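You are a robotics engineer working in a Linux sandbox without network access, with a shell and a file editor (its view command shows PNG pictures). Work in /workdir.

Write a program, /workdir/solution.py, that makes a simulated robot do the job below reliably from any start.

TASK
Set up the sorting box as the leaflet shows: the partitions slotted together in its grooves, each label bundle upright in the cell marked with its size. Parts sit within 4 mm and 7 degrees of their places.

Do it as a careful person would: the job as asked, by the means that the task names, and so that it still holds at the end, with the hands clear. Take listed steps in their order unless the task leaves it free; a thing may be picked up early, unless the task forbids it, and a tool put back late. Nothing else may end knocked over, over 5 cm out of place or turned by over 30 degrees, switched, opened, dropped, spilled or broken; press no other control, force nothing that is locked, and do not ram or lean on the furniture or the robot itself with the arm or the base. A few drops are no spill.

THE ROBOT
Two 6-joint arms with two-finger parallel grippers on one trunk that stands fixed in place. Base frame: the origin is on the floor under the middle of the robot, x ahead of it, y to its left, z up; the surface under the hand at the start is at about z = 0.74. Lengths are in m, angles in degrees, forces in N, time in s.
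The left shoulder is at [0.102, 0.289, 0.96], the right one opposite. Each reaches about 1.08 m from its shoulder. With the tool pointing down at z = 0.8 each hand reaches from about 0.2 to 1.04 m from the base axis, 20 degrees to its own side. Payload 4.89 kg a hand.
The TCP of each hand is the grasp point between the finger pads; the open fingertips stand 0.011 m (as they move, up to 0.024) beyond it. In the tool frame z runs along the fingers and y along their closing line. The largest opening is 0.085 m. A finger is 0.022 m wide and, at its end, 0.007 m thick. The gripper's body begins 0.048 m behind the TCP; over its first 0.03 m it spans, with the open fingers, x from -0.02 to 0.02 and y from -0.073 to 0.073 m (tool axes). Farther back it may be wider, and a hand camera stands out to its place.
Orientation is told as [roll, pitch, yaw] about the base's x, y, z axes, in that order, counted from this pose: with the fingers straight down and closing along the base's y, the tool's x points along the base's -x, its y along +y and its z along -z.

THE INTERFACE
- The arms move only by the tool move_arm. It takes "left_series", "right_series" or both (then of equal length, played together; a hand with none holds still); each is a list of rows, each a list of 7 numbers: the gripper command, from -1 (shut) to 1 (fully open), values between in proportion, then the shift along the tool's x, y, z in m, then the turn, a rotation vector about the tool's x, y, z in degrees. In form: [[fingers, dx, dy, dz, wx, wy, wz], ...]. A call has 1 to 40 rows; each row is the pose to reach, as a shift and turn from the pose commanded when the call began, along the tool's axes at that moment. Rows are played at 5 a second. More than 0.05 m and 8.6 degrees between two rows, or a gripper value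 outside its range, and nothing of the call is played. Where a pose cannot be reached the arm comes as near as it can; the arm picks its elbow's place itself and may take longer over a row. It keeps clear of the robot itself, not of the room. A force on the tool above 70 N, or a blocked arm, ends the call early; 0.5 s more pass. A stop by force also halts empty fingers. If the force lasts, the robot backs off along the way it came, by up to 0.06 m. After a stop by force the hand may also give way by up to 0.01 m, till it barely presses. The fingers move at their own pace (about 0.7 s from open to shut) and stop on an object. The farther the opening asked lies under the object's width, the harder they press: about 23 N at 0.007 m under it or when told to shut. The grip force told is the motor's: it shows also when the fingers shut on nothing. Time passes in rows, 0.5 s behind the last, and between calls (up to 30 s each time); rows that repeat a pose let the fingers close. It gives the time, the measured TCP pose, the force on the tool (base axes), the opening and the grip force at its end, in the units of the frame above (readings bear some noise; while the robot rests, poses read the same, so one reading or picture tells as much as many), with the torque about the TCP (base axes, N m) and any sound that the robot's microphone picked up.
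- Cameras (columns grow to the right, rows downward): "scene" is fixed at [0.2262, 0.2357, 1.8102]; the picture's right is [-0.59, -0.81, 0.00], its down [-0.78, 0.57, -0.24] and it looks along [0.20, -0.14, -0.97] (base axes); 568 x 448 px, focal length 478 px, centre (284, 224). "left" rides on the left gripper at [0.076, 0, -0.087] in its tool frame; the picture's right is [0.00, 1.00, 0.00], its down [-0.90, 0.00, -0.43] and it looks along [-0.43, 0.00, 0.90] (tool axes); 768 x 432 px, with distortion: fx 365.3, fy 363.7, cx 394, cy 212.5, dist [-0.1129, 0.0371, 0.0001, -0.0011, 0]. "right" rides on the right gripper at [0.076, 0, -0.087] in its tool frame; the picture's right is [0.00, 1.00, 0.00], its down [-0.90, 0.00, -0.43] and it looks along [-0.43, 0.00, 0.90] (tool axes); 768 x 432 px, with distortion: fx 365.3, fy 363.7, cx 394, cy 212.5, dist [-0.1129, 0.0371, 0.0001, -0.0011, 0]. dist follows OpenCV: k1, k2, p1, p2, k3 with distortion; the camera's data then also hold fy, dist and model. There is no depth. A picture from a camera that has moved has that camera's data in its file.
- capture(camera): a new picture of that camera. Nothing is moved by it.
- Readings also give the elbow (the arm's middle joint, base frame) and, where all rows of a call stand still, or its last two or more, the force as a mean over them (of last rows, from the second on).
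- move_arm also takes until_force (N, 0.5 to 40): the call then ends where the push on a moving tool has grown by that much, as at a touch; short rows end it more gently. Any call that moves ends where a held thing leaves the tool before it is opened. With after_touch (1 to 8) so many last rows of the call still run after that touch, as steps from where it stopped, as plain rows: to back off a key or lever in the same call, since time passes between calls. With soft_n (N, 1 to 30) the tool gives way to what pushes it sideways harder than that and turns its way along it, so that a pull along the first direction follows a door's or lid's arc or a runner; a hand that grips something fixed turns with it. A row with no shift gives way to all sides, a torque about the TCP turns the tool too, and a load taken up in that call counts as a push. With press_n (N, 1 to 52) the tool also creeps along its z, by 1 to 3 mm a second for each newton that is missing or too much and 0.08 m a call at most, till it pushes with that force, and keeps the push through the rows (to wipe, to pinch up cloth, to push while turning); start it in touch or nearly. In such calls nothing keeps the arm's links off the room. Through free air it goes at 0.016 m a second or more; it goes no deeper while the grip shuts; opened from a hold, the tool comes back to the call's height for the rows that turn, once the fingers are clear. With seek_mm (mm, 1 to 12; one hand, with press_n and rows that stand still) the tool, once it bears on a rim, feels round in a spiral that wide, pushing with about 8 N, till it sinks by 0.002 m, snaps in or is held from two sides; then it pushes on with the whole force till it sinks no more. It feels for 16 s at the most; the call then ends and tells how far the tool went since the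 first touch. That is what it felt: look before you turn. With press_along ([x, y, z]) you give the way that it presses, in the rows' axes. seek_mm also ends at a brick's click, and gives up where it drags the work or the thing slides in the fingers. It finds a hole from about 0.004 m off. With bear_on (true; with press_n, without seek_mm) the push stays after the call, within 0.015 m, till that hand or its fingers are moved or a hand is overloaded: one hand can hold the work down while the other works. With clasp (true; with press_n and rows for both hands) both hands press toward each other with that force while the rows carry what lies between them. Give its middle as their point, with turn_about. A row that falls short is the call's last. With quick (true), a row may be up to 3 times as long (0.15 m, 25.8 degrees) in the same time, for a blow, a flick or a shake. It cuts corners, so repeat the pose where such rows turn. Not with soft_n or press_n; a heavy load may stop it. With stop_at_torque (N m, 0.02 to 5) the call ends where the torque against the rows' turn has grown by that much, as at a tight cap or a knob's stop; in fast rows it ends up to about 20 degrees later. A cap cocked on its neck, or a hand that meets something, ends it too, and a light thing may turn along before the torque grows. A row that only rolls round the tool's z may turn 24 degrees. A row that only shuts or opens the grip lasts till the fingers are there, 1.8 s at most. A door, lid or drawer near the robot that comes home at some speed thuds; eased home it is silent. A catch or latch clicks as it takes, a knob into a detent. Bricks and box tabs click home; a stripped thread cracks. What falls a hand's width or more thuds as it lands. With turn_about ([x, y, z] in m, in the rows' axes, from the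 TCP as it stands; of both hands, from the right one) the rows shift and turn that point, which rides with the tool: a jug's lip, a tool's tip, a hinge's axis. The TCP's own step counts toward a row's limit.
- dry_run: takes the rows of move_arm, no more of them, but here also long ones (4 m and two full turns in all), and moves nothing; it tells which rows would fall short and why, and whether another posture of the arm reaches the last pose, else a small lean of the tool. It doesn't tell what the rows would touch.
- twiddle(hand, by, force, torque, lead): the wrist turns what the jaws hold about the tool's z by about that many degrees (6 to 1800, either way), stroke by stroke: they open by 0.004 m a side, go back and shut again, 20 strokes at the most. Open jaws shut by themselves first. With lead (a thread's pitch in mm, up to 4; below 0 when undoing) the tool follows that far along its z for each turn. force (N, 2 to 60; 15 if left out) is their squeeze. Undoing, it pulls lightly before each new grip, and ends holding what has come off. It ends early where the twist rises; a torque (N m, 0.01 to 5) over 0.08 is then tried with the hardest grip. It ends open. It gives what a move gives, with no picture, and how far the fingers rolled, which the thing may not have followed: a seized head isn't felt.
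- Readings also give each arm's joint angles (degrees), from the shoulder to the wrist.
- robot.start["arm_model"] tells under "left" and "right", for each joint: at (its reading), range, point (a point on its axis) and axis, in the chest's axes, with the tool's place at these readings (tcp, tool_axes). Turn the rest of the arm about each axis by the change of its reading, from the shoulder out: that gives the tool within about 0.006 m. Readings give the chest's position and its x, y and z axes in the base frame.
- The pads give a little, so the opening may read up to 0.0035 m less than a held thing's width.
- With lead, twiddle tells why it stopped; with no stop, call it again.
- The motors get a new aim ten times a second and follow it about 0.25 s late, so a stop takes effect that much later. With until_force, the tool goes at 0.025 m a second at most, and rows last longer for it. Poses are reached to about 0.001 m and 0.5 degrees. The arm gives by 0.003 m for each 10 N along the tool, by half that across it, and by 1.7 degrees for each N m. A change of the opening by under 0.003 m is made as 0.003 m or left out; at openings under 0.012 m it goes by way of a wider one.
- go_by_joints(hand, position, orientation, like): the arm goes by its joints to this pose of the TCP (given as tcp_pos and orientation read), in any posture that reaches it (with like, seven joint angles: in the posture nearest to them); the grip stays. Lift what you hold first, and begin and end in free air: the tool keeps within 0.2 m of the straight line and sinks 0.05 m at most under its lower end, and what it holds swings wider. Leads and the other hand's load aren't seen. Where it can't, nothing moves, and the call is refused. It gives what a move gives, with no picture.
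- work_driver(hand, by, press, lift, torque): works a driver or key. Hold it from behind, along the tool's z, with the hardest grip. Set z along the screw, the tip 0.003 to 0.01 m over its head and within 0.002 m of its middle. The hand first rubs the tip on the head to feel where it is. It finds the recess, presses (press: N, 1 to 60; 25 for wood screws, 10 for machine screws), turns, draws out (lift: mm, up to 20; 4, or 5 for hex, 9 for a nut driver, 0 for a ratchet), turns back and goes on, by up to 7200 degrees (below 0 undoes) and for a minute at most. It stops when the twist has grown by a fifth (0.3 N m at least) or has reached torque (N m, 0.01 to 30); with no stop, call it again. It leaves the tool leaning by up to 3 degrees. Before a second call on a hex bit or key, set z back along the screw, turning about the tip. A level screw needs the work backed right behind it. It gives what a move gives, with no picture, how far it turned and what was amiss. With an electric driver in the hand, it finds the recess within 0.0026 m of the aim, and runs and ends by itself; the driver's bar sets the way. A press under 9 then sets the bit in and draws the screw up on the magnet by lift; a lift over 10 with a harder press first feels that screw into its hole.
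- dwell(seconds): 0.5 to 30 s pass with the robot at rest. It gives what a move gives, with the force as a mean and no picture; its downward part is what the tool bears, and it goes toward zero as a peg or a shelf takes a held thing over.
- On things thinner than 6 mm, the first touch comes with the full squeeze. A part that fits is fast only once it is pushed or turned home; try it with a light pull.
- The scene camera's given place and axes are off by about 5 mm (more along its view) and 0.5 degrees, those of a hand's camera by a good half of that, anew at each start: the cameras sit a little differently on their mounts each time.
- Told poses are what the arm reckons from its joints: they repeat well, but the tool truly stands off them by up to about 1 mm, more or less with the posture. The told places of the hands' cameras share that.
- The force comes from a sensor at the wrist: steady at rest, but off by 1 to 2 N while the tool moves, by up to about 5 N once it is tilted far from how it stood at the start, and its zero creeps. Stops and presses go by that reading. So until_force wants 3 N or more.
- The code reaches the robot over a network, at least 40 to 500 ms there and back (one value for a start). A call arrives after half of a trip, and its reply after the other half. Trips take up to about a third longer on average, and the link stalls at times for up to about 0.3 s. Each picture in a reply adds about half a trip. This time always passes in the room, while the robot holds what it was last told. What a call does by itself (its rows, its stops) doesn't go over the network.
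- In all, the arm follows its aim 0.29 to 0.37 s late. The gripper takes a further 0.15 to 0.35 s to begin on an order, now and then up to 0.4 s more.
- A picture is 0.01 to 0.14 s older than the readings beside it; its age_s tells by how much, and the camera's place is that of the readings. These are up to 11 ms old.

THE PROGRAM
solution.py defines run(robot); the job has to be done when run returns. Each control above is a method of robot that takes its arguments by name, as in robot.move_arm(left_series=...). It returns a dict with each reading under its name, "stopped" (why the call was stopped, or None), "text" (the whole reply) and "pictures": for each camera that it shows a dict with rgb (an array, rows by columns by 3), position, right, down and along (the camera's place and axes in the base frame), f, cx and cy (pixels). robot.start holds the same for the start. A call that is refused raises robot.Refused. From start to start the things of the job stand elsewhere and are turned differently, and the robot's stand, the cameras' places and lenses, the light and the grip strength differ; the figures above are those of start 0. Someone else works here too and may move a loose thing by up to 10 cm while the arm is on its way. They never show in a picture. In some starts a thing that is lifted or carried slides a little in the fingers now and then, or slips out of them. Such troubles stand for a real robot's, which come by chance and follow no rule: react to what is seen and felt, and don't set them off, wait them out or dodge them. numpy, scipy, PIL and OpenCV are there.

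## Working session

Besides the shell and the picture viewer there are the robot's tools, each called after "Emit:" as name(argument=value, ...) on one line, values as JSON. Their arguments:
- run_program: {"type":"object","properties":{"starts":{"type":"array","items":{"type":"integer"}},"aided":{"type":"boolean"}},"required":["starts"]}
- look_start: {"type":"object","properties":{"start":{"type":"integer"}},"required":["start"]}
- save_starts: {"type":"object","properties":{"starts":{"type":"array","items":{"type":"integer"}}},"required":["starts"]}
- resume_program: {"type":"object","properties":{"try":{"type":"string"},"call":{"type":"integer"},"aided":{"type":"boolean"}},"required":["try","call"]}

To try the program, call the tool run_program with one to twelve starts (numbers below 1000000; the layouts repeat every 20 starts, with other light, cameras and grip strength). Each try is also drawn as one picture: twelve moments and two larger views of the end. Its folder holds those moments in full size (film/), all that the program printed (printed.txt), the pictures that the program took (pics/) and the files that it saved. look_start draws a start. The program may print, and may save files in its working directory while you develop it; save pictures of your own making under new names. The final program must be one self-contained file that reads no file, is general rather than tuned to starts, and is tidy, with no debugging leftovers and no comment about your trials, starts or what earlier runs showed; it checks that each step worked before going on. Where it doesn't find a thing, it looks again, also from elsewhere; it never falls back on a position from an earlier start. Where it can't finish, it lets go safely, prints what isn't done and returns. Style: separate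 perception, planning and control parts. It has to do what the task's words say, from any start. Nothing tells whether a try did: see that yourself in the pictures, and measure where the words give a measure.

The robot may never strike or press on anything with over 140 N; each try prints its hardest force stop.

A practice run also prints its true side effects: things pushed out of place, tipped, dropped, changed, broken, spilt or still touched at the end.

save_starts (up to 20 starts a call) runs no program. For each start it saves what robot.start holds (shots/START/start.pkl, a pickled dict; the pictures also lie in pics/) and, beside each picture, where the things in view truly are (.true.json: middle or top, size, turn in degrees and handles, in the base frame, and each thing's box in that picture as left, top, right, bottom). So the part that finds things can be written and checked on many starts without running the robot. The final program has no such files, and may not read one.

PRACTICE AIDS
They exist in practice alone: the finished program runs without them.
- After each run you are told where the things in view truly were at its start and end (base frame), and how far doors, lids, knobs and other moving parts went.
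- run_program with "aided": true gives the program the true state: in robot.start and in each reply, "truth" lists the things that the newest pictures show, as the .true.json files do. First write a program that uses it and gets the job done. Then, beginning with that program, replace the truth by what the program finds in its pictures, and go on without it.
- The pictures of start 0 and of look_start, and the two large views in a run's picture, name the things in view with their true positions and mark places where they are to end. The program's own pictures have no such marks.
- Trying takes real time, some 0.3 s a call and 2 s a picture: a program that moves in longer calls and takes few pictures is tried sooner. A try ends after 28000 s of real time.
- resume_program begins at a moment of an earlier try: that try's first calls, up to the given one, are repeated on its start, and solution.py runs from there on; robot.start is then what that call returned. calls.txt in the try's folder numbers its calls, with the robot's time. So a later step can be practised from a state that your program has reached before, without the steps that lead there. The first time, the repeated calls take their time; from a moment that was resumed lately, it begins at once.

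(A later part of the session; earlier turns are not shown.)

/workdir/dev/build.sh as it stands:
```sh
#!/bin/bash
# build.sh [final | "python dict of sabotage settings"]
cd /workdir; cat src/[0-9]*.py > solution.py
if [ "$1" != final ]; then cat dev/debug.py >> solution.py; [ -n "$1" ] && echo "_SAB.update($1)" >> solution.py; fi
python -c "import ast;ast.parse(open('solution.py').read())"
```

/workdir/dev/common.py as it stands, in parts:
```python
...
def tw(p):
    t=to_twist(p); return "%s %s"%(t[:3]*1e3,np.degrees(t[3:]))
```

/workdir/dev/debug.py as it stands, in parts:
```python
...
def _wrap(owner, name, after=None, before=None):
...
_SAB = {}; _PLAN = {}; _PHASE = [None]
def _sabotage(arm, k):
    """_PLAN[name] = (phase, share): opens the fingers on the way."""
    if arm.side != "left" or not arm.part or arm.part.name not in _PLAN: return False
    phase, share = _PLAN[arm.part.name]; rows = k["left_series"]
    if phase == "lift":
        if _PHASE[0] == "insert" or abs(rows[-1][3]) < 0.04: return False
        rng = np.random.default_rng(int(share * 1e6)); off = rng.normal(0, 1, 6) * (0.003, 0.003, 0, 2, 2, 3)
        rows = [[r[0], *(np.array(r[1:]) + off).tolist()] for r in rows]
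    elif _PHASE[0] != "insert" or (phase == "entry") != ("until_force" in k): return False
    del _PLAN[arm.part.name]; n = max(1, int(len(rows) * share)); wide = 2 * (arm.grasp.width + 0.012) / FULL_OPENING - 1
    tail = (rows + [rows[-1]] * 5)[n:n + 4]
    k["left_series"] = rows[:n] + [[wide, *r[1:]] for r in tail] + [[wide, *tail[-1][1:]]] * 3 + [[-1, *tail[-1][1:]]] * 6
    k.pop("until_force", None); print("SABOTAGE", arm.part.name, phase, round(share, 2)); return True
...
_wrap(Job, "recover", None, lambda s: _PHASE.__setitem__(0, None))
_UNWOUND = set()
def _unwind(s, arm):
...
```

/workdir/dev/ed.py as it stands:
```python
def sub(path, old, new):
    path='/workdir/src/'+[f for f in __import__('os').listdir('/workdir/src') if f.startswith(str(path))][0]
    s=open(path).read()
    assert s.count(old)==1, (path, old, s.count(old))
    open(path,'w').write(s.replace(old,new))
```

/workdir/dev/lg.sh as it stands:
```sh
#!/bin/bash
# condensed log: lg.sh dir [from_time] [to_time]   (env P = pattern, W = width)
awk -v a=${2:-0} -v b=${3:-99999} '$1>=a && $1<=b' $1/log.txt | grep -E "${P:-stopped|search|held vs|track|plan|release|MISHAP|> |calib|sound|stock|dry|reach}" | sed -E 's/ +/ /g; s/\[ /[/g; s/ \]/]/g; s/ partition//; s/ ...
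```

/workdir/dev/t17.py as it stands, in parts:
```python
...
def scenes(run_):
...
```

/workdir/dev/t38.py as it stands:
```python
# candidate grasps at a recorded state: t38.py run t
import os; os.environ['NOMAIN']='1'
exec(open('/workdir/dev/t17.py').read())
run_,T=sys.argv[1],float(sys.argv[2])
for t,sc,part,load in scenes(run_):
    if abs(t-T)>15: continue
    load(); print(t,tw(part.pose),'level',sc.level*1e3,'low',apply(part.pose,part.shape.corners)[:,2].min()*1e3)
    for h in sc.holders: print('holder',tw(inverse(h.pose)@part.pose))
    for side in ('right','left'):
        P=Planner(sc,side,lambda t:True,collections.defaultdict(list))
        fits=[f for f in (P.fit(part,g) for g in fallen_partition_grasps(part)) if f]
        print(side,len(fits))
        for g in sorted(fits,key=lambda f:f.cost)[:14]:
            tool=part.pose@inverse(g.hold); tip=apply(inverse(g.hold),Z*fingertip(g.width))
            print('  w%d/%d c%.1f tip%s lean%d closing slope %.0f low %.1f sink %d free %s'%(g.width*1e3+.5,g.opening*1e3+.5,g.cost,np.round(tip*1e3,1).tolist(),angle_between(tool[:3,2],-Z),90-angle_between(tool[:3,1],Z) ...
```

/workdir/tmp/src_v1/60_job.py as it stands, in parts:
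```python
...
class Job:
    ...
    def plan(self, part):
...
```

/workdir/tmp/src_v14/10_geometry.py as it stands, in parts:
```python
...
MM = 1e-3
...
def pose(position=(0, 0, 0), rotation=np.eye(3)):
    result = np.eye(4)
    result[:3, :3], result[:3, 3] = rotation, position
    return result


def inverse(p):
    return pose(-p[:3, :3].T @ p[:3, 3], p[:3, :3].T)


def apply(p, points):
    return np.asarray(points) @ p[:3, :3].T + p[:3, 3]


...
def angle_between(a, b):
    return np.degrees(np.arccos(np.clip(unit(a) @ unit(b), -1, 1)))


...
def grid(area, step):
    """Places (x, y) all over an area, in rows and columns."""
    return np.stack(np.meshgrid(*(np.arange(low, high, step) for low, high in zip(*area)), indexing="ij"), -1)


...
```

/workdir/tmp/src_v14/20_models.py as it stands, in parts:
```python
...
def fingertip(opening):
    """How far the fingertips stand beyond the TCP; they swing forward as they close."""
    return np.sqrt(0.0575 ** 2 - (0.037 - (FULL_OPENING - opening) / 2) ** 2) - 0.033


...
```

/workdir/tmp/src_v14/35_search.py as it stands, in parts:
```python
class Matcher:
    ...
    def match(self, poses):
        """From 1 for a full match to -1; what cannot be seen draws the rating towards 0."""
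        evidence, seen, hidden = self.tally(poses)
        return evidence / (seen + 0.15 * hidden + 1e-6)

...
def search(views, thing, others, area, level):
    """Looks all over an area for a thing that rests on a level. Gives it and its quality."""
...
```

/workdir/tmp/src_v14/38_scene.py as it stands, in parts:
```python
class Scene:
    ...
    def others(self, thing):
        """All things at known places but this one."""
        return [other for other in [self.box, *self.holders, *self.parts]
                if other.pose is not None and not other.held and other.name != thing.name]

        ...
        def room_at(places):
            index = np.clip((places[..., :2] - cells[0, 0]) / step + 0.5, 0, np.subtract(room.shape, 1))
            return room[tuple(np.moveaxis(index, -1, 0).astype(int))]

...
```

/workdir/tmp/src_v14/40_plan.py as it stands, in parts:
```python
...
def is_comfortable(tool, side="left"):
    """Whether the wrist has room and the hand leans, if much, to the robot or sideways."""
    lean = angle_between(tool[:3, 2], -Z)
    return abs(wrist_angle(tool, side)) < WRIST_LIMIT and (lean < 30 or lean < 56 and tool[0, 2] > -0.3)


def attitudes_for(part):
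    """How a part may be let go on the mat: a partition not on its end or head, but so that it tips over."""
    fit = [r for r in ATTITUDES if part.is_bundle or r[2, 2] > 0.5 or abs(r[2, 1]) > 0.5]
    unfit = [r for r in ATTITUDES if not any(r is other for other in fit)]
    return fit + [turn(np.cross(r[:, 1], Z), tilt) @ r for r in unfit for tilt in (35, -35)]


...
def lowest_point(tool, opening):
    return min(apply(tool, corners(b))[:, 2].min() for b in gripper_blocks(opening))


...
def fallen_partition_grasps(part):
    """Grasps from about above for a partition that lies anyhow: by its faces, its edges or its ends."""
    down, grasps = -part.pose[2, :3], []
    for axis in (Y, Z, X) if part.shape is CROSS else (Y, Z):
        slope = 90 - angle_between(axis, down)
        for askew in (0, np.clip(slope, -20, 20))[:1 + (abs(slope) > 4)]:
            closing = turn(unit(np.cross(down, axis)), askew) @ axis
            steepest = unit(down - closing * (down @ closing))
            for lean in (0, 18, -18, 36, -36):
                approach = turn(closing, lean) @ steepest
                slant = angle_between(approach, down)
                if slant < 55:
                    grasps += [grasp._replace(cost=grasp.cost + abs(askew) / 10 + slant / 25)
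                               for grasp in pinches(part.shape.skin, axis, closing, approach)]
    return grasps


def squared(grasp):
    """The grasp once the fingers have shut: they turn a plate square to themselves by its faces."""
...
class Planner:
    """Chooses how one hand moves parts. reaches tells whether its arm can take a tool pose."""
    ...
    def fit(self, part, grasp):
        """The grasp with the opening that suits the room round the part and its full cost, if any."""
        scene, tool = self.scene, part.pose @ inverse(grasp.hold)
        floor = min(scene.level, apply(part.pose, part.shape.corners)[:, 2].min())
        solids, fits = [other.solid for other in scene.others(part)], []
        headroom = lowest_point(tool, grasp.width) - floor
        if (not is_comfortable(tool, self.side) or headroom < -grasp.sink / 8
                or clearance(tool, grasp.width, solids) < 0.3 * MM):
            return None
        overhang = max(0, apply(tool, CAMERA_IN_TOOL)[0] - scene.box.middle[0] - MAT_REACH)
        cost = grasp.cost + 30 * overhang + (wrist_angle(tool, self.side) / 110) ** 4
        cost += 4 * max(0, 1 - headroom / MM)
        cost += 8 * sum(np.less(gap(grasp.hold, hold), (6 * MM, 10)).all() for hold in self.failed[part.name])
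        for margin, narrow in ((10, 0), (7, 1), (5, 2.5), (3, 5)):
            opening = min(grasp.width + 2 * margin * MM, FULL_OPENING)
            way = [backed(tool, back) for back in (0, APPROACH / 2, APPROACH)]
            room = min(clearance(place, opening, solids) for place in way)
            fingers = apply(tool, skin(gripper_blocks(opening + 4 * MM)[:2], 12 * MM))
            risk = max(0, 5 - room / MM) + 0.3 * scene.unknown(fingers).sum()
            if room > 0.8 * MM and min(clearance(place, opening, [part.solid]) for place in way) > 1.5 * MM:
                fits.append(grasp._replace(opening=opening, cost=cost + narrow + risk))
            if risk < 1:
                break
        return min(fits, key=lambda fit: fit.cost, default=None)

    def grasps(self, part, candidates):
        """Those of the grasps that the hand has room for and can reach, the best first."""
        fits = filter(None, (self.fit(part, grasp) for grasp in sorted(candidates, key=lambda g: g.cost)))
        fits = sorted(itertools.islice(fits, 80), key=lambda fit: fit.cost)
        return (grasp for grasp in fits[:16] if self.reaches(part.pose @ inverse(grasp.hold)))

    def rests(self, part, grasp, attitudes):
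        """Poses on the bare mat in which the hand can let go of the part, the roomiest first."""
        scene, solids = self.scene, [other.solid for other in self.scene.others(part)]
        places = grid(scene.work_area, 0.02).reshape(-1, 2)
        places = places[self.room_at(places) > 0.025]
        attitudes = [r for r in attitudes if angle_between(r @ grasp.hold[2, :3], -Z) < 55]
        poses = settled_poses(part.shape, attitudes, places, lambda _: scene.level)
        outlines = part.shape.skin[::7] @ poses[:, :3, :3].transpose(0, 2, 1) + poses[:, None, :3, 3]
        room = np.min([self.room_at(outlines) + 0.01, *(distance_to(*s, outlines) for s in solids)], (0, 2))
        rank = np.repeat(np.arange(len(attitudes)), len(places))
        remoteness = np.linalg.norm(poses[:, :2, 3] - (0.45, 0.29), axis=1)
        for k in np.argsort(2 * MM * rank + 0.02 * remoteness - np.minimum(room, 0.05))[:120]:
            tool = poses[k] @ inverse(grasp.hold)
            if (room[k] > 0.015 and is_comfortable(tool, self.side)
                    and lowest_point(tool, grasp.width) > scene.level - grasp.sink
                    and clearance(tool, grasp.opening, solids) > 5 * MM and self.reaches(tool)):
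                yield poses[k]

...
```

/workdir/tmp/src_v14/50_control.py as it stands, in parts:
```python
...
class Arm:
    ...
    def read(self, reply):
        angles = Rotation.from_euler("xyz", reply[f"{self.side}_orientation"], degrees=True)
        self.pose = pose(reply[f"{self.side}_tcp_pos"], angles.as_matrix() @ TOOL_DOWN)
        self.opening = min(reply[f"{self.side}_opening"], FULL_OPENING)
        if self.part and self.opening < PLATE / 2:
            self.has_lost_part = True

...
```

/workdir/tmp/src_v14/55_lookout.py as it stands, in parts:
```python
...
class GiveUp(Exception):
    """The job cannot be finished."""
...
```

View /workdir/tmp/m.jpg

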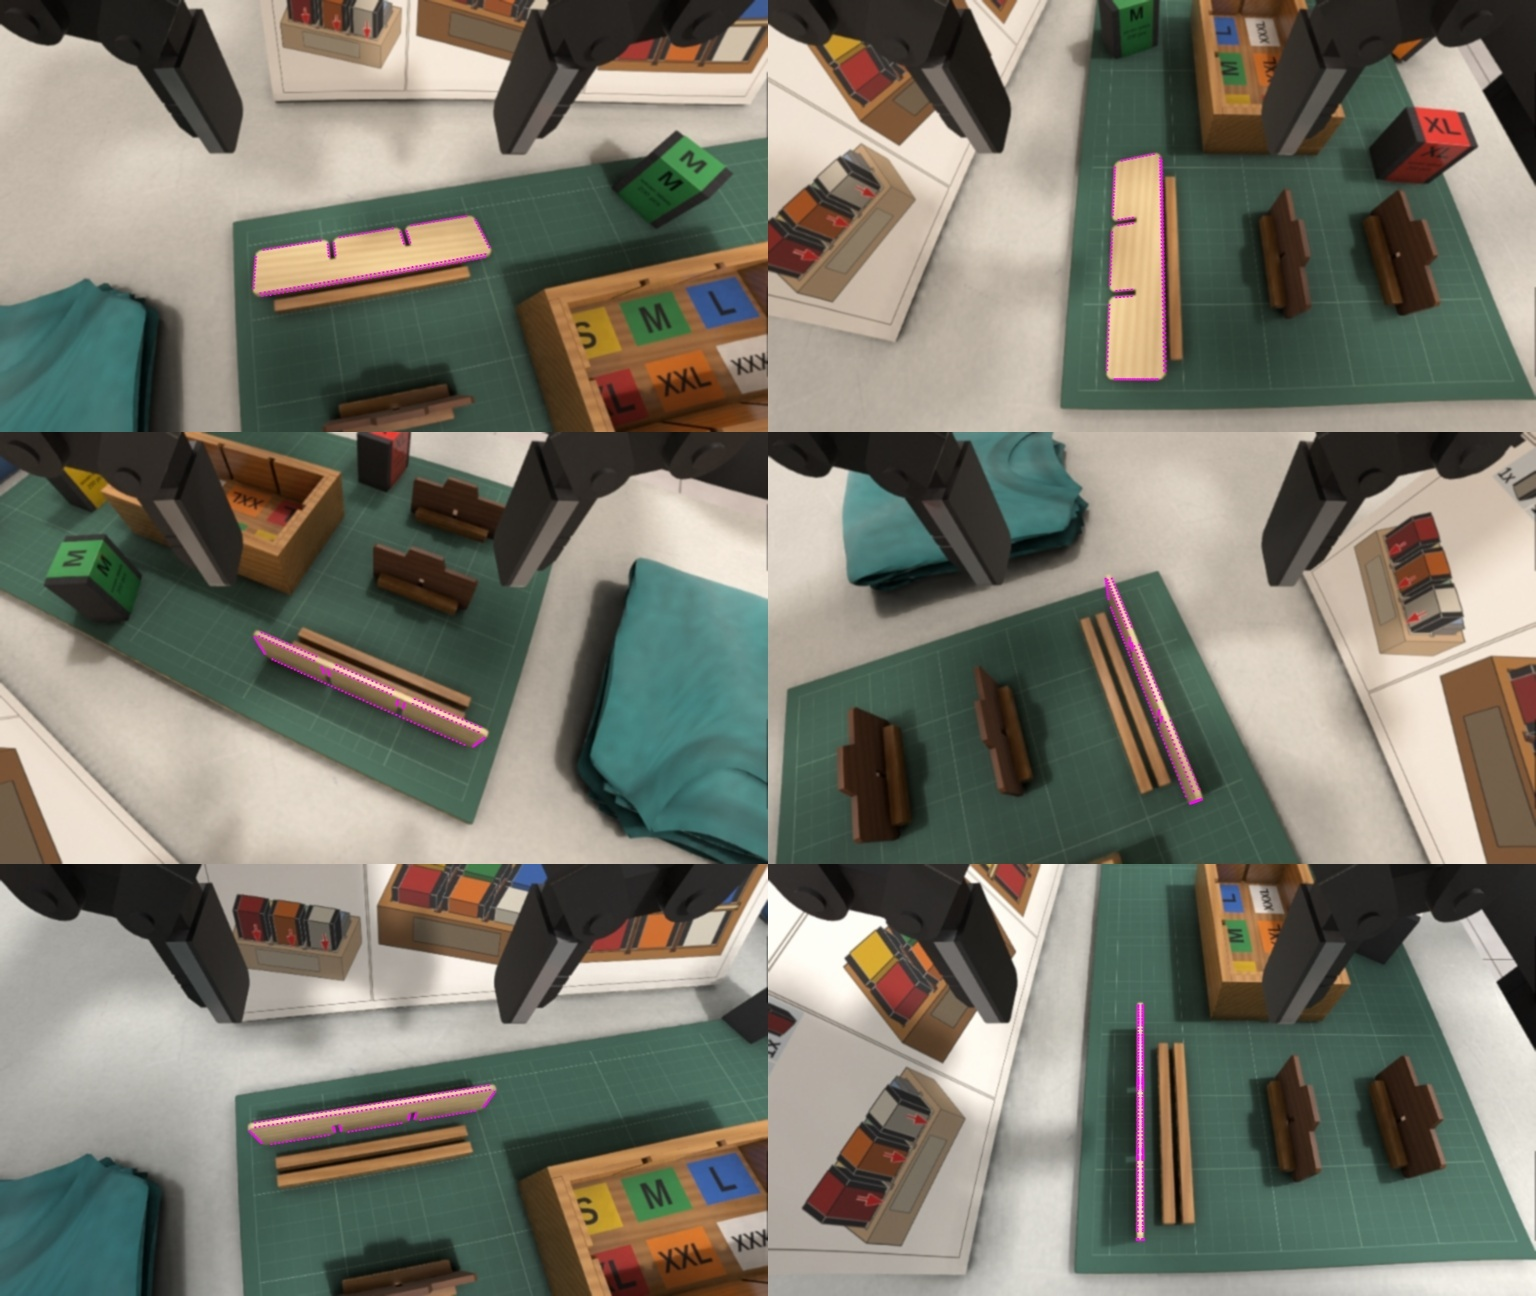

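```bash
cd /workdir; cat > dev/t39.py <<'EOF'
import os; os.environ['NOMAIN']='1'
exec(open('/workdir/dev/t17.py').read())
run_,T=sys.argv[1],float(sys.argv[2])
for t,sc,part,load in scenes(run_):
    if abs(t-T)>25: continue
    load(); print(t,tw(part.pose),'level',sc.level*1e3,'low',apply(part.pose,part.shape.corners)[:,2].min()*1e3)
    P=Planner(sc,'left',lambda t:True,collections.defaultdict(list))
    places=grid(sc.work_area,0.02).reshape(-1,2); r=P.room_at(places); print('places',(r>0.025).sum(),'max room',r.max())
    for side in ('left','right'):
        P=Planner(sc,side,lambda t:True,collections.defaultdict(list))
        for g in itertools.islice(P.grasps(part,fallen_partition_grasps(part)),5):
            tool=part.pose@inverse(g.hold); tip=apply(inverse(g.hold),Z*fingertip(g.width))
            rs=list(P.rests(part,squared(g),attitudes_for(part)))
            print(side,'  w%d/%d c%.1f tip%s lean%d'%(g.width*1e3+.5,g.opening*1e3+.5,g.cost,np.round(tip*1e3,1).tolist(),angle_between(tool[:3,2],-Z)),len(rs),[tw(x) for x in rs[:2]])
    g=grid(sc.work_area,0.01); room=P.room_at(g)
    for row in room[::-2]: print(''.join(' .123456789#'[min(11,int(np.ceil(v*100)))] for v in row[::-1]))
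EOF
OMP_NUM_THREADS=1 python dev/t39.py runs/029_start344 390;  OMP_NUM_THREADS=1 python dev/t39.py runs/029_start340 340
```

```text
386.7 [526.92 165.32 783.11] [-127.61 -126.71    0.62] level 749.2323768721952 low 748.8967555243335
places 65 max room 0.056036
left   w3/23 c2.1 tip[55.2, 0.0, 12.0] lean0 0 []
left   w3/23 c2.4 tip[55.2, 0.0, 12.0] lean0 0 []
left   w3/23 c2.9 tip[48.3, 0.0, 12.0] lean0 0 []
left   w3/23 c3.3 tip[48.3, 0.0, 12.0] lean0 0 []
left   w3/23 c3.5 tip[-55.3, 0.0, 12.0] lean0 0 []
right   w3/23 c1.9 tip[55.2, 0.0, 12.0] lean0 0 []
right   w3/23 c2.6 tip[48.3, 0.0, 12.0] lean0 0 []
right   w3/23 c3.4 tip[-55.3, 0.0, 12.0] lean0 0 []
right   w3/23 c3.8 tip[41.4, 0.0, 12.0] lean0 0 []
right   w3/23 c4.1 tip[55.2, 0.0, 12.0] lean0 0 []
                                                                      
                                                                      
                                                                      
                                                                      
                                                                      
                                                                      
                                                                      
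                                                                      
          ..............111111111111111111111111.    .111.            
                          .12333333333333333333211111221..            
          ..            .112222222222222223344443333321.              
          .1.............11...............122345554321.               
          .12222222222221.                 .1233344432211.            
          .1211......1121.                 .1211122334321.            
          .11.        .11.                 .1.   .1234321.            
          .1221......1221.                 ..     .123321.            
          .12322222222321.                 .11...11211221.            
          .1211......112221111111111111111122322221.  .11.            
          .11.       .1233333333211112233333444321.    .1.            
          .1221111111123444444321.   .1234444444321.   .1.            
          .122222222222222222221.    .1222222222222211121.            
          .......................... .....................            
                                                                      
                                                                      
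                                                                      
                                                                      
                                                                      
                                                                      
                                                                      
337.7 [520.12 216.97 783.1 ] [-127.38 -127.02   -0.07] level 749.0709386201444 low 748.9545378583769
places 67 max room 0.062075
left   w3/23 c2.4 tip[48.3, 0.0, 12.0] lean0 8 ['[338.56  25.39 777.78] [107.28 107.28  33.83]', '[338.56   5.39 777.78] [107.28 107.28  33.83]']
left   w3/23 c2.5 tip[48.3, 0.0, 12.0] lean0 8 ['[338.56  25.39 777.78] [107.28 107.28  33.83]', '[338.56   5.39 777.78] [107.28 107.28  33.83]']
left   w3/23 c2.5 tip[55.2, 0.0, 12.0] lean0 8 ['[338.56  25.39 777.78] [107.28 107.28  33.83]', '[338.56   5.39 777.78] [107.28 107.28  33.83]']
left   w3/23 c2.6 tip[55.2, 0.0, 12.0] lean0 8 ['[338.56  25.39 777.78] [107.28 107.28  33.83]', '[338.56   5.39 777.78] [107.28 107.28  33.83]']
left   w3/23 c3.6 tip[41.4, 0.0, 12.0] lean0 8 ['[338.56  25.39 777.78] [107.28 107.28  33.83]', '[338.56   5.39 777.78] [107.28 107.28  33.83]']
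right   w3/23 c2.0 tip[48.3, 0.0, 12.0] lean0 8 ['[338.56  25.39 777.78] [107.28 107.28  33.83]', '[338.56   5.39 777.78] [107.28 107.28  33.83]']
right   w3/23 c2.1 tip[55.2, 0.0, 12.0] lean0 8 ['[338.56  25.39 777.78] [107.28 107.28  33.83]', '[338.56   5.39 777.78] [107.28 107.28  33.83]']
right   w3/23 c3.2 tip[41.4, 0.0, 12.0] lean0 8 ['[338.56  25.39 777.78] [107.28 107.28  33.83]', '[338.56   5.39 777.78] [107.28 107.28  33.83]']
right   w3/23 c4.2 tip[34.5, 0.0, 12.0] lean0 4 ['[338.56  25.39 777.78] [107.28 107.28  33.83]', '[318.56  25.39 777.78] [107.28 107.28  33.83]']
right   w3/23 c4.4 tip[36.3, 0.0, 8.8] lean18 2 ['[368.31 -64.36 777.78] [-145.   -0.   -0.]', '[318.56 -34.61 777.78] [-107.28  107.28  -33.83]']
                                                                      
                                                                      
                                                                      
                                                                      
                                                                      
                                                                      
                                                                      
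                                                                      
          .11111111111111111111111111.  .11111111111111.              
                         .1233333321.    .123333333321.               
          ..            .1122222222211. .123444433343211..            
          .1............111...............122322111223321.            
          .12222222222221.                 .121.   .12321.            
          .1211......1121.                 .121.   .12321.            
          .11.        .11.                 .121.   .12321.            
          .1221......1221.                 .1222111223321.            
          .12322222222321.                 .1234333444321.            
          .1211.......12221111111111111111122345554433221.            
          .11.        .11..112333333333333334456543221..1.            
          .122111111111.    .12344444332233444444321.    .            
          .122222222221.    .1222222221..112222222221.                
          ............................    .............. .            
                                                                      
                                                                      
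                                                                      
                                                                      
                                                                      
                                                                      
                                                                      
```

```bash
cd /workdir; cat > dev/t40.py <<'EOF'
# executed right-hand grasps of partitions: askew angle, depth and outcome
import re,glob,numpy as np,pickle
from scipy.spatial.transform import Rotation as R
for f in sorted(glob.glob('/workdir/runs/0[2-9]*_start*/log.txt')):
    L=open(f).read().split('\n'); plan=None
    try: S=pickle.load(open(f.replace('log.txt','states.pkl'),'rb'))
    except Exception: continue
    for i,l in enumerate(L):
        m=re.match(r"\s*([\d.]+)\s+plan (left|right) (.*partition) \('grasp', '\[(.*?)\] \[(.*?)\]', (\d+), (\d+), 'cost ([\d.]+)",l)
        if m: plan=m
        if re.search(r'> pick right .*partition',l) and plan and plan[2]=='right' and l.split()[0]==plan[1]:
            p=np.array(plan[4].split(),float); r=R.from_rotvec(np.radians(np.array(plan[5].split(),float))).as_matrix()
            askew=np.degrees(np.arccos(np.abs(r[1]).max()))
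            st=[s for s in S if abs(s['t']-float(plan[1]))<0.1][-1]; P=st['parts'][['long partition','left cross partition','right cross partition'].index(plan[3])]
            tilt=np.degrees(np.arcsin(abs(P[2,np.abs(r[1]).argmax()])))
            out='ok'; op=None
            for l2 in L[i+1:]:
                if op is None and re.search(r'r rows 5 at',l2) and abs(float(re.search(r'op +([\d.]+)',l2)[1])-int(plan[7]))>2: op=re.search(r'op +([\d.]+)',l2)[1]
                if 'MISHAP' in l2: out=l2.split('MISHAP')[1][:28]; break
                if '> insert' in l2: break
            if askew>3 or out!='ok' or tilt>8: print(f[14:26],plan[1],plan[3][:5],'w',plan[6],'askew %.0f tilt %.0f'%(askew,tilt),'cost',plan[8],'op',op,out)
EOF
python dev/t40.py
```

```text
020_start93/ 154.8 long  w 3 askew 0 tilt 0 cost 2.8 op 2.9  the left hand has missed th
020_start93/ 321.8 long  w 3 askew 0 tilt 0 cost 0.3 op 2.9  the left hand has missed th
020_start93/ 469.4 long  w 3 askew 0 tilt 0 cost 0.4 op 2.9  the long partition does not
020_start95/ 118.1 long  w 3 askew 0 tilt 0 cost 1.4 op 2.7  the left hand has missed th
021_start95/ 189.2 left  w 74 askew 0 tilt 32 cost 4.2 op 74.0 ok
022_start106 148.9 long  w 34 askew 0 tilt 1 cost 4.3 op 33.9  the long partition has slip
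023_start103 304.4 right w 74 askew 0 tilt 0 cost 1.5 op 73.9  the right cross partition h
023_start103 499.5 right w 34 askew 0 tilt 1 cost 13.6 op 34.0  the right cross partition h
023_start206 265.1 left  w 34 askew 0 tilt 17 cost 1.6 op 34.0 ok
023_start215 400.2 left  w 74 askew 8 tilt 8 cost 4.0 op 73.5 ok
024_start227 693.1 left  w 34 askew 0 tilt 9 cost 1.3 op 34.0 ok
024_start230 487.2 right w 34 askew 0 tilt 0 cost 0.7 op 33.9  the right cross partition h
025_start227 239.6 left  w 74 askew 0 tilt 0 cost 2.2 op 74.0  the left cross partition ha
025_start227 464.5 left  w 34 askew 0 tilt 0 cost 0.9 op 34.0  the left cross partition ha
025_start227 584.9 left  w 74 askew 0 tilt 1 cost 4.2 op 74.0  the left cross partition ha
025_start243 360.4 right w 74 askew 0 tilt 9 cost 1.1 op 73.8 ok
026_start266 238.4 long  w 34 askew 0 tilt 16 cost 6.0 op 34.0 ok
026_start271 169.5 long  w 34 askew 0 tilt 14 cost 6.2 op 33.6  the long partition has slip
026_start271 268.9 long  w 34 askew 20 tilt 23 cost 7.5 op 32.9 ok
028_start325 171.5 long  w 34 askew 0 tilt 19 cost 5.9 op 0.0  the fingers have missed the
028_start325 272.0 long  w 34 askew 0 tilt 18 cost 6.0 op 0.0  the fingers have missed the
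028_start325 373.2 long  w 34 askew 0 tilt 17 cost 10.1 op 0.0  the fingers have missed the
028_start325 470.3 long  w 34 askew 0 tilt 17 cost 8.6 op 0.0  the fingers have missed the
028_start325 569.2 long  w 34 askew 0 tilt 17 cost 8.5 op 0.0  the fingers have missed the
028_start325 743.6 long  w 34 askew 0 tilt 17 cost 6.3 op 0.0  the fingers have missed the
028_start325 845.0 long  w 34 askew 0 tilt 15 cost 4.6 op 33.8 ok
028_start332 157.0 long  w 34 askew 0 tilt 13 cost 5.8 op 34.0 ok
029_start325 176.0 long  w 34 askew 0 tilt 20 cost 8.7 op 0.0  the fingers have missed the
029_start325 312.0 long  w 34 askew 0 tilt 16 cost 6.9 op 33.8 ok
029_start340 229.1 long  w 34 askew 20 tilt 20 cost 10.3 op 2.7  the fingers have missed the
029_start344 294.0 long  w 34 askew 16 tilt 16 cost 8.7 op 2.8  the fingers have missed the
```

```bash
cd /workdir; export OMP_NUM_THREADS=1; grep -l "no room to put" runs/0*/log.txt | xargs grep -c "no room to put"; grep -l "no room to take" runs/0*/log.txt | xargs grep -c "no room to take"; python - <<'EOF'
exec(open('/workdir/dev/ed.py').read())
sub(40,'''for tilt in (35, -35)]''','''for tilt in (25, -25)]''')
sub(40,'''        for askew in (0, np.clip(slope, -20, 20))[:1 + (abs(slope) > 4)]:
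''','''        for askew in {np.clip(slope, -limit, limit) for limit in (0, 6, 12, 20) if abs(slope) > limit - 4}:
''')
sub(40,'''grasp.cost + abs(askew) / 10 + slant / 25)''','''grasp.cost + (askew / 11) ** 2 + slant / 25)''')
sub(40,'''        floor = min(scene.level, apply(part.pose, part.shape.corners)[:, 2].min())
        solids, fits = [other.solid for other in scene.others(part)], []
        headroom = lowest_point(tool, grasp.width) - floor
        if (not is_comfortable(tool, self.side) or headroom < -grasp.sink / 8
''','''        solids, fits = [other.solid for other in scene.others(part)], []
        bottom = apply(part.pose, part.shape.corners)[:, 2].min()
        headroom = lowest_point(tool, grasp.width) - (bottom if bottom < scene.level + 2 * MM else scene.level)
        if (not is_comfortable(tool, self.side) or headroom < -grasp.sink / 3
''')
sub(40,'''        cost += 4 * max(0, 1 - headroom / MM)
''','''        cost += 3 * max(0, 0.3 - headroom / MM)
''')
sub(40,'''        places = grid(scene.work_area, 0.02).reshape(-1, 2)
        places = places[self.room_at(places) > 0.025]
''','''        places = grid(scene.work_area, 0.015).reshape(-1, 2)
        places = places[self.room_at(places) > 0.015]
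''')
sub(40,'''np.minimum(room, 0.05))[:120]:''','''np.minimum(room, 0.05))[:200]:''')
EOF
sed -i 's/for row in room.*//' dev/t39.py; python dev/t39.py runs/029_start344 390;  python dev/t39.py runs/029_start340 340; python dev/t38.py runs/029_start344 151 | head -12;  python dev/t38.py runs/029_start340 160 | head -12; python dev/t38.py runs/028_start325 165 | head -12
```

```text
runs/020_start83/log.txt:4
runs/020_start95/log.txt:14
runs/014_start45/log.txt:1
runs/014_start48/log.txt:20
runs/014_start54/log.txt:3
runs/015_start44/log.txt:1
runs/017_start21/log.txt:14
runs/017_start30/log.txt:6
runs/020_start93/log.txt:14
runs/029_start340/log.txt:21
runs/029_start344/log.txt:20
386.7 [526.92 165.32 783.11] [-127.61 -126.71    0.62] level 749.2323768721952 low 748.8967555243335
places 65 max room 0.056036
left   w3/23 c2.1 tip[55.2, 0.0, 12.0] lean0 43 ['[532.31 -13.68 780.68] [-113.44 -113.44   25.15]', '[532.31 -28.68 780.68] [-113.44 -113.44   25.15]']
left   w3/23 c2.4 tip[55.2, 0.0, 12.0] lean0 43 ['[532.31 -13.68 780.68] [-113.44 -113.44   25.15]', '[532.31 -28.68 780.68] [-113.44 -113.44   25.15]']
left   w3/23 c2.9 tip[48.3, 0.0, 12.0] lean0 41 ['[532.31 -13.68 780.68] [-113.44 -113.44   25.15]', '[532.31 -28.68 780.68] [-113.44 -113.44   25.15]']
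left   w3/23 c3.3 tip[48.3, 0.0, 12.0] lean0 41 ['[532.31 -13.68 780.68] [-113.44 -113.44   25.15]', '[532.31 -28.68 780.68] [-113.44 -113.44   25.15]']
left   w3/23 c3.5 tip[-55.3, 0.0, 12.0] lean0 45 ['[532.31 -13.68 780.68] [-113.44 -113.44   25.15]', '[532.31 -28.68 780.68] [-113.44 -113.44   25.15]']
right   w3/23 c1.9 tip[55.2, 0.0, 12.0] lean0 43 ['[532.31 -13.68 780.68] [-113.44 -113.44   25.15]', '[532.31 -28.68 780.68] [-113.44 -113.44   25.15]']
right   w3/23 c2.6 tip[48.3, 0.0, 12.0] lean0 41 ['[532.31 -13.68 780.68] [-113.44 -113.44   25.15]', '[532.31 -28.68 780.68] [-113.44 -113.44   25.15]']
right   w3/23 c3.4 tip[-55.3, 0.0, 12.0] lean0 45 ['[532.31 -13.68 780.68] [-113.44 -113.44   25.15]', '[532.31 -28.68 780.68] [-113.44 -113.44   25.15]']
right   w3/23 c3.8 tip[41.4, 0.0, 12.0] lean0 41 ['[532.31 -13.68 780.68] [-113.44 -113.44   25.15]', '[532.31 -28.68 780.68] [-113.44 -113.44   25.15]']
right   w3/23 c4.1 tip[55.2, 0.0, 12.0] lean0 43 ['[532.31 -13.68 780.68] [-113.44 -113.44   25.15]', '[532.31 -28.68 780.68] [-113.44 -113.44   25.15]']
337.7 [520.12 216.97 783.1 ] [-127.38 -127.02   -0.07] level 749.0709386201444 low 748.9545378583769
places 67 max room 0.062075
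left   w3/23 c2.4 tip[48.3, 0.0, 12.0] lean0 28 ['[336.13   5.39 780.52] [113.44 113.44  25.15]', '[336.13  -9.61 780.52] [113.44 113.44  25.15]']
left   w3/23 c2.5 tip[48.3, 0.0, 12.0] lean0 28 ['[336.13   5.39 780.52] [113.44 113.44  25.15]', '[336.13  -9.61 780.52] [113.44 113.44  25.15]']
left   w3/23 c2.5 tip[55.2, 0.0, 12.0] lean0 32 ['[336.13   5.39 780.52] [113.44 113.44  25.15]', '[336.13  -9.61 780.52] [113.44 113.44  25.15]']
left   w3/23 c2.6 tip[55.2, 0.0, 12.0] lean0 32 ['[336.13   5.39 780.52] [113.44 113.44  25.15]', '[336.13  -9.61 780.52] [113.44 113.44  25.15]']
left   w3/23 c3.6 tip[41.4, 0.0, 12.0] lean0 24 ['[336.13   5.39 780.52] [113.44 113.44  25.15]', '[336.13  20.39 780.52] [113.44 113.44  25.15]']
right   w3/23 c2.0 tip[48.3, 0.0, 12.0] lean0 28 ['[336.13   5.39 780.52] [113.44 113.44  25.15]', '[336.13  -9.61 780.52] [113.44 113.44  25.15]']
right   w3/23 c2.1 tip[55.2, 0.0, 12.0] lean0 32 ['[336.13   5.39 780.52] [113.44 113.44  25.15]', '[336.13  -9.61 780.52] [113.44 113.44  25.15]']
right   w3/23 c3.2 tip[41.4, 0.0, 12.0] lean0 24 ['[336.13   5.39 780.52] [113.44 113.44  25.15]', '[336.13  20.39 780.52] [113.44 113.44  25.15]']
right   w3/23 c4.2 tip[34.5, 0.0, 12.0] lean0 19 ['[336.13   5.39 780.52] [113.44 113.44  25.15]', '[336.13  20.39 780.52] [113.44 113.44  25.15]']
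right   w3/23 c4.4 tip[36.3, 0.0, 8.8] lean18 8 ['[336.13  20.39 780.52] [113.44 113.44  25.15]', '[373.31 -61.8  780.52] [-155.   -0.   -0.]']
151.5 [510.28 163.72 760.57] [81.09 81.24 60.46] level 749.2320588332359 low 749.2085764226514
holder [-5.95 -4.99 11.46] [106.52   0.07  -0.23]
holder [  -6.11 -155.36   10.71] [106.32  -0.15  -0.16]
holder [ -6.09 -80.31  10.7 ] [106.4    0.03  -0.17]
right 169
  w34/54 c7.0 tip[-74.0, -2.1, 17.3] lean10 closing slope 10 low 0.4 sink 4 free True
  w34/54 c7.6 tip[-69.0, -2.0, 17.3] lean10 closing slope 10 low 0.4 sink 4 free True
  w34/54 c7.6 tip[-74.0, -3.8, 18.0] lean4 closing slope 4 low 1.1 sink 4 free True
  w34/54 c8.5 tip[-63.2, 1.0, 17.0] lean20 closing slope 10 low 0.1 sink 4 free True
  w34/54 c8.5 tip[-74.0, -2.1, 17.3] lean10 closing slope -10 low 0.4 sink 4 free True
  w34/54 c8.7 tip[-69.0, -3.7, 18.0] lean4 closing slope 4 low 1.1 sink 4 free True
  w34/54 c8.9 tip[-74.0, -0.3, 17.0] lean16 closing slope 16 low -0.3 sink 4 free True
160.7 [504.52 216.28 762.76] [83.71 83.64 58.19] level 749.0709440564011 low 749.3177812959804
holder [-2.4  -0.39 13.63] [110.12   0.11  -0.61]
holder [  -2.56 -150.78   13.57] [109.84  -0.05  -0.53]
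holder [ -2.5  -75.63  13.28] [110.05  -0.04  -0.33]
right 191
  w34/54 c8.8 tip[69.0, -2.0, 17.3] lean14 closing slope 14 low -0.3 sink 4 free True
  w34/54 c9.1 tip[62.1, -2.0, 17.3] lean14 closing slope 14 low -0.3 sink 4 free True
  w34/54 c9.2 tip[74.0, -2.0, 17.3] lean14 closing slope 14 low -0.4 sink 4 free True
  w34/54 c9.3 tip[63.1, -0.8, 17.3] lean19 closing slope 8 low -0.0 sink 4 free True
  w34/54 c9.5 tip[55.2, -2.0, 17.3] lean14 closing slope 14 low -0.3 sink 4 free True
  w34/54 c9.5 tip[48.3, -2.0, 17.3] lean14 closing slope 14 low -0.2 sink 4 free True
  w34/54 c10.3 tip[41.4, -2.0, 17.3] lean14 closing slope 14 low -0.2 sink 4 free True
165.3 [554.14 270.02 762.69] [ 82.98 -83.21 -59.06] level 749.3405487100473 low 749.9557663899252
holder [ 0.1   1.88 12.72] [  -0.28 -146.75 -104.04]
holder [  -0.04 -148.37   12.68] [  0.27 146.77 104.2 ]
holder [  0.41 -73.28  12.47] [  -0.03 -146.58 -104.26]
right 79
  w34/54 c7.2 tip[55.2, -2.0, 17.3] lean13 closing slope -13 low 0.4 sink 4 free True
  w34/54 c8.0 tip[41.4, -2.0, 17.3] lean13 closing slope -13 low 0.4 sink 4 free True
  w34/54 c8.0 tip[34.5, -2.0, 17.3] lean13 closing slope -13 low 0.4 sink 4 free True
  w34/54 c8.1 tip[-55.2, -2.0, 17.3] lean13 closing slope -13 low 0.2 sink 4 free True
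  w34/54 c8.2 tip[48.3, -2.1, 17.3] lean13 closing slope -13 low 0.4 sink 4 free True
  w34/54 c8.3 tip[-62.1, -2.0, 17.3] lean13 closing slope -13 low 0.2 sink 4 free True
  w34/54 c8.4 tip[-41.4, -2.0, 17.3] lean13 closing slope -13 low 0.2 sink 4 free True
```

```bash
cd /workdir; python - <<'EOF'
p='dev/debug.py'; s=open(p).read()
s=s.replace("off = rng.normal(0, 1, 6) * (0.003, 0.003, 0, 2, 2, 3)","off = np.clip(rng.normal(0, 1, 6), -1.8, 1.8) * (0.003, 0.003, 0, 2, 2, 3)")
s=s.replace('''_UNWOUND = set()''','''def _stop(s, p):
    if "stop" in _SAB and s.scene.parts.index(p) >= _SAB["stop"] and all(map(s.scene.is_seated, s.scene.parts[:_SAB["stop"]])): raise GiveUp("test ends")
_wrap(Job, "advance", None, _stop)
_UNWOUND = set()''')
open(p,'w').write(s)
EOF
dev/build.sh "dict(stop=1)"; awk 'length>110' src/*.py; grep -n "131\|132\|133" runs/029_start344/calls.txt | head -4 | cut -c1-150; grep -n "^ *100" runs/029_start340/calls.txt | head -2 | cut -c1-150
```

```text
        headroom = lowest_point(tool, grasp.width) - (bottom if bottom < scene.level + 2 * MM else scene.level)
131:131 320.7 s move_arm
132:132 322.7 s move_arm
133:133 323.8 s dwell
542:542 1131.0 s move_arm
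100:100 258.4 s move_arm
1000:1000 1003.0 s dry_run
```

Emit:
resume_program(try="029_start344", call=135)

```text
start 344: the program ran to its end; ended at 642 s after 121 calls; force stops 0; side effects: none; picture: runs/030_start344/film.png
truly, at the start (base frame, m): long partition middle [0.505, 0.168, 0.766], turned -90.0 degrees; cross partition middle [0.43, 0.168, 0.77], turned -90.0 degrees; cross partition middle [0.355, 0.168, 0.77], turned -90.0 degrees; label bundle middle [0.545, 0.032, 0.773], turned 156.0 degrees; label bundle middle [0.558, -0.157, 0.773], turned 108.0 degrees; label bundle middle [0.502, -0.223, 0.773], turned 72.0 degrees; label bundle middle [0.416, -0.124, 0.773], turned 89.0 degrees; label bundle middle [0.234, -0.21, 0.755], turned -69.0 degrees; label bundle middle [0.316, -0.003, 0.773], turned 59.0 degrees; red t-shirt middle [0.585, -0.378, 0.767], its own corners (two of the hem, then the upper outer ends) [[0.674, -0.358, 0.746], [0.604, -0.299, 0.759], [0.53, -0.29, 0.755], [0.62, -0.479, 0.745]], the middle of its top edge [0.478, -0.345, 0.758], 24% lying open; shirt tray middle [0.47, -0.385, 0.76], turned -90.0 degrees; sorting box middle [0.43, 0.005, 0.772], turned -90.0 degrees; yellow t-shirt middle [0.36, -0.377, 0.766], its own corners (two of the hem, then the upper outer ends) [[0.416, -0.332, 0.76], [0.413, -0.364, 0.745], [0.357, -0.349, 0.745], [0.414, -0.481, 0.745]], the middle of its top edge [0.326, -0.393, 0.748], 23% lying open; sorting box leaflet middle [0.711, 0.041, 0.873], turned -94.0 degrees; sorting board middle [0.425, 0.01, 0.749], turned -90.0 degrees; folded teal t-shirt middle [0.435, 0.386, 0.77], turned -89.0 degrees
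truly, at the end (base frame, m): long partition middle [0.43, 0.006, 0.778], turned 90.0 degrees; cross partition middle [0.43, 0.168, 0.77], turned -90.0 degrees; cross partition middle [0.355, 0.168, 0.77], turned -90.0 degrees; label bundle middle [0.351, -0.184, 0.773], turned -180.0 degrees; label bundle middle [0.558, -0.157, 0.773], turned 108.0 degrees; label bundle middle [0.502, -0.223, 0.773], turned 72.0 degrees; label bundle middle [0.416, -0.124, 0.773], turned 89.0 degrees; label bundle middle [0.234, -0.21, 0.755], turned -69.0 degrees; label bundle middle [0.316, -0.003, 0.773], turned 59.0 degrees
Giving up: test ends.
Not in place: left cross partition, right cross partition, bundle S, bundle M, bundle L, bundle XL, bundle XXL, bundle XXXL
calls 121 pics 30 cpu 67
```

Emit:
resume_program(try="029_start340", call=103)

```text
start 340: the program ran to its end; ended at 611 s after 132 calls; force stops 0; side effects: none; picture: runs/031_start340/film.png
truly, at the start (base frame, m): long partition middle [0.505, 0.218, 0.766], turned -90.0 degrees; cross partition middle [0.43, 0.218, 0.77], turned -90.0 degrees; cross partition middle [0.355, 0.218, 0.77], turned -90.0 degrees; label bundle middle [0.554, 0.111, 0.773], turned -98.0 degrees; label bundle middle [0.53, 0.01, 0.773], turned -154.0 degrees; label bundle middle [0.534, -0.173, 0.773], turned -54.0 degrees; label bundle middle [0.322, 0.141, 0.773], turned 175.0 degrees; label bundle middle [0.273, -0.003, 0.77], turned -35.0 degrees; label bundle middle [0.319, -0.153, 0.773], turned 45.0 degrees; folded teal t-shirt middle [0.435, 0.436, 0.77], turned -89.0 degrees; sorting box leaflet middle [0.733, 0.048, 0.873], turned -100.0 degrees; folded teal t-shirt middle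 [0.441, 0.441, 0.75], turned -91.0 degrees; sorting box middle [0.43, 0.055, 0.772], turned -90.0 degrees; red t-shirt middle [0.585, -0.328, 0.767], its own corners (two of the hem, then the upper outer ends) [[0.674, -0.308, 0.746], [0.604, -0.249, 0.759], [0.53, -0.24, 0.755], [0.62, -0.429, 0.745]], the middle of its top edge [0.478, -0.295, 0.758], 24% lying open; sorting board middle [0.425, 0.06, 0.749], turned -90.0 degrees; shirt tray middle [0.47, -0.335, 0.76], turned -90.0 degrees
truly, at the end (base frame, m): long partition middle [0.43, 0.054, 0.778], turned -90.0 degrees; cross partition middle [0.43, 0.218, 0.77], turned -90.0 degrees; cross partition middle [0.355, 0.218, 0.77], turned -90.0 degrees; label bundle middle [0.448, -0.095, 0.773], turned -180.0 degrees; label bundle middle [0.53, 0.01, 0.773], turned -154.0 degrees; label bundle middle [0.534, -0.173, 0.773], turned -54.0 degrees; label bundle middle [0.322, 0.141, 0.773], turned 175.0 degrees; label bundle middle [0.273, -0.003, 0.77], turned -35.0 degrees
Giving up: test ends.
Not in place: left cross partition, right cross partition, bundle S, bundle M, bundle L, bundle XL, bundle XXL, bundle XXXL
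calls 132 pics 34 cpu 70
```

```bash
cd /workdir; for r in 030_start344 031_start340; do P="plan|MISHAP|> |track|search_f" dev/lg.sh runs/$r | grep -v "look_at" | head -22; done; python - <<'EOF'
exec(open('/workdir/dev/ed.py').read())
sub(40,'''        headroom = lowest_point(tool, grasp.width) - (bottom if bottom < scene.level + 2 * MM else scene.level)
''','''        floor = bottom if bottom < scene.level + 2 * MM else scene.level
        headroom = lowest_point(tool, grasp.width) - floor
''')
EOF
dev/build.sh "dict(partition=1,lift=1,share=(0.1,0.7),seed=6,stop=1)"; cp -r src tmp/src_v15
```

```text
 414.2 > fetch long
 430.1 track long True seated False [158.6 -96.8 22.4] [-179.7 0.6 -0.1] dbg2
 430.1 plan left long None
 435.6 plan right long None
 435.6 > pick left long
 456.7 > set_down left
 477.8 > fetch long
 486.5 track long False seated False [-20. -102.2 19.4] [-155. 0. -0.] dbg3
 486.5 > look_round long
 505.7 search_fallen long q1.10 [541.7 -10.6 750.7] [72.9 -62.7 -63.] dbg4
 505.7 plan left long None
 526.0 plan right long ('grasp', '[-74. -17. 23.1] [-90. 0. 0.]', 34, 54, 'cost 5.9', False)
 526.0 > pick right long
 556.8 > hand_over
 585.2 > insert
 626.9 track long True seated True [0.5 -0.4 0.3] [-0.1 -0.2 0.] dbg8
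 626.9 > finish
 351.7 > fetch long
 367.1 track long False seated False [164.6 -91.6 22.] [164.8 -1.6 -9.1] dbg2
 367.1 > look_round long
 386.4 search_fallen long q1.06 [520. 217. 749.] [0. 0.2 -90.1] dbg3
 386.4 plan left long None
 403.0 plan right long None
 403.0 > pick left long
 425.5 > set_down left
 451.7 > fetch long
 460.9 track long False seated False [50. -77.8 19.6] [155. -0. 0.1] dbg4
 460.9 > look_round long
 480.6 search_fallen long q1.08 [363.2 3.4 751.5] [-73.1 -65.3 63.9] dbg5
 480.6 plan left long None
 497.5 plan right long ('grasp', '[-55.2 -17. 23.] [-0.1 127.2 127.2]', 34, 54, 'cost 5.1', False)
 497.5 > pick right long
 523.9 > hand_over
 553.1 > insert
 596.1 track long True seated True [-0. 0.4 0.1] [0. 0.1 -0.] dbg9
 596.1 > finish
```

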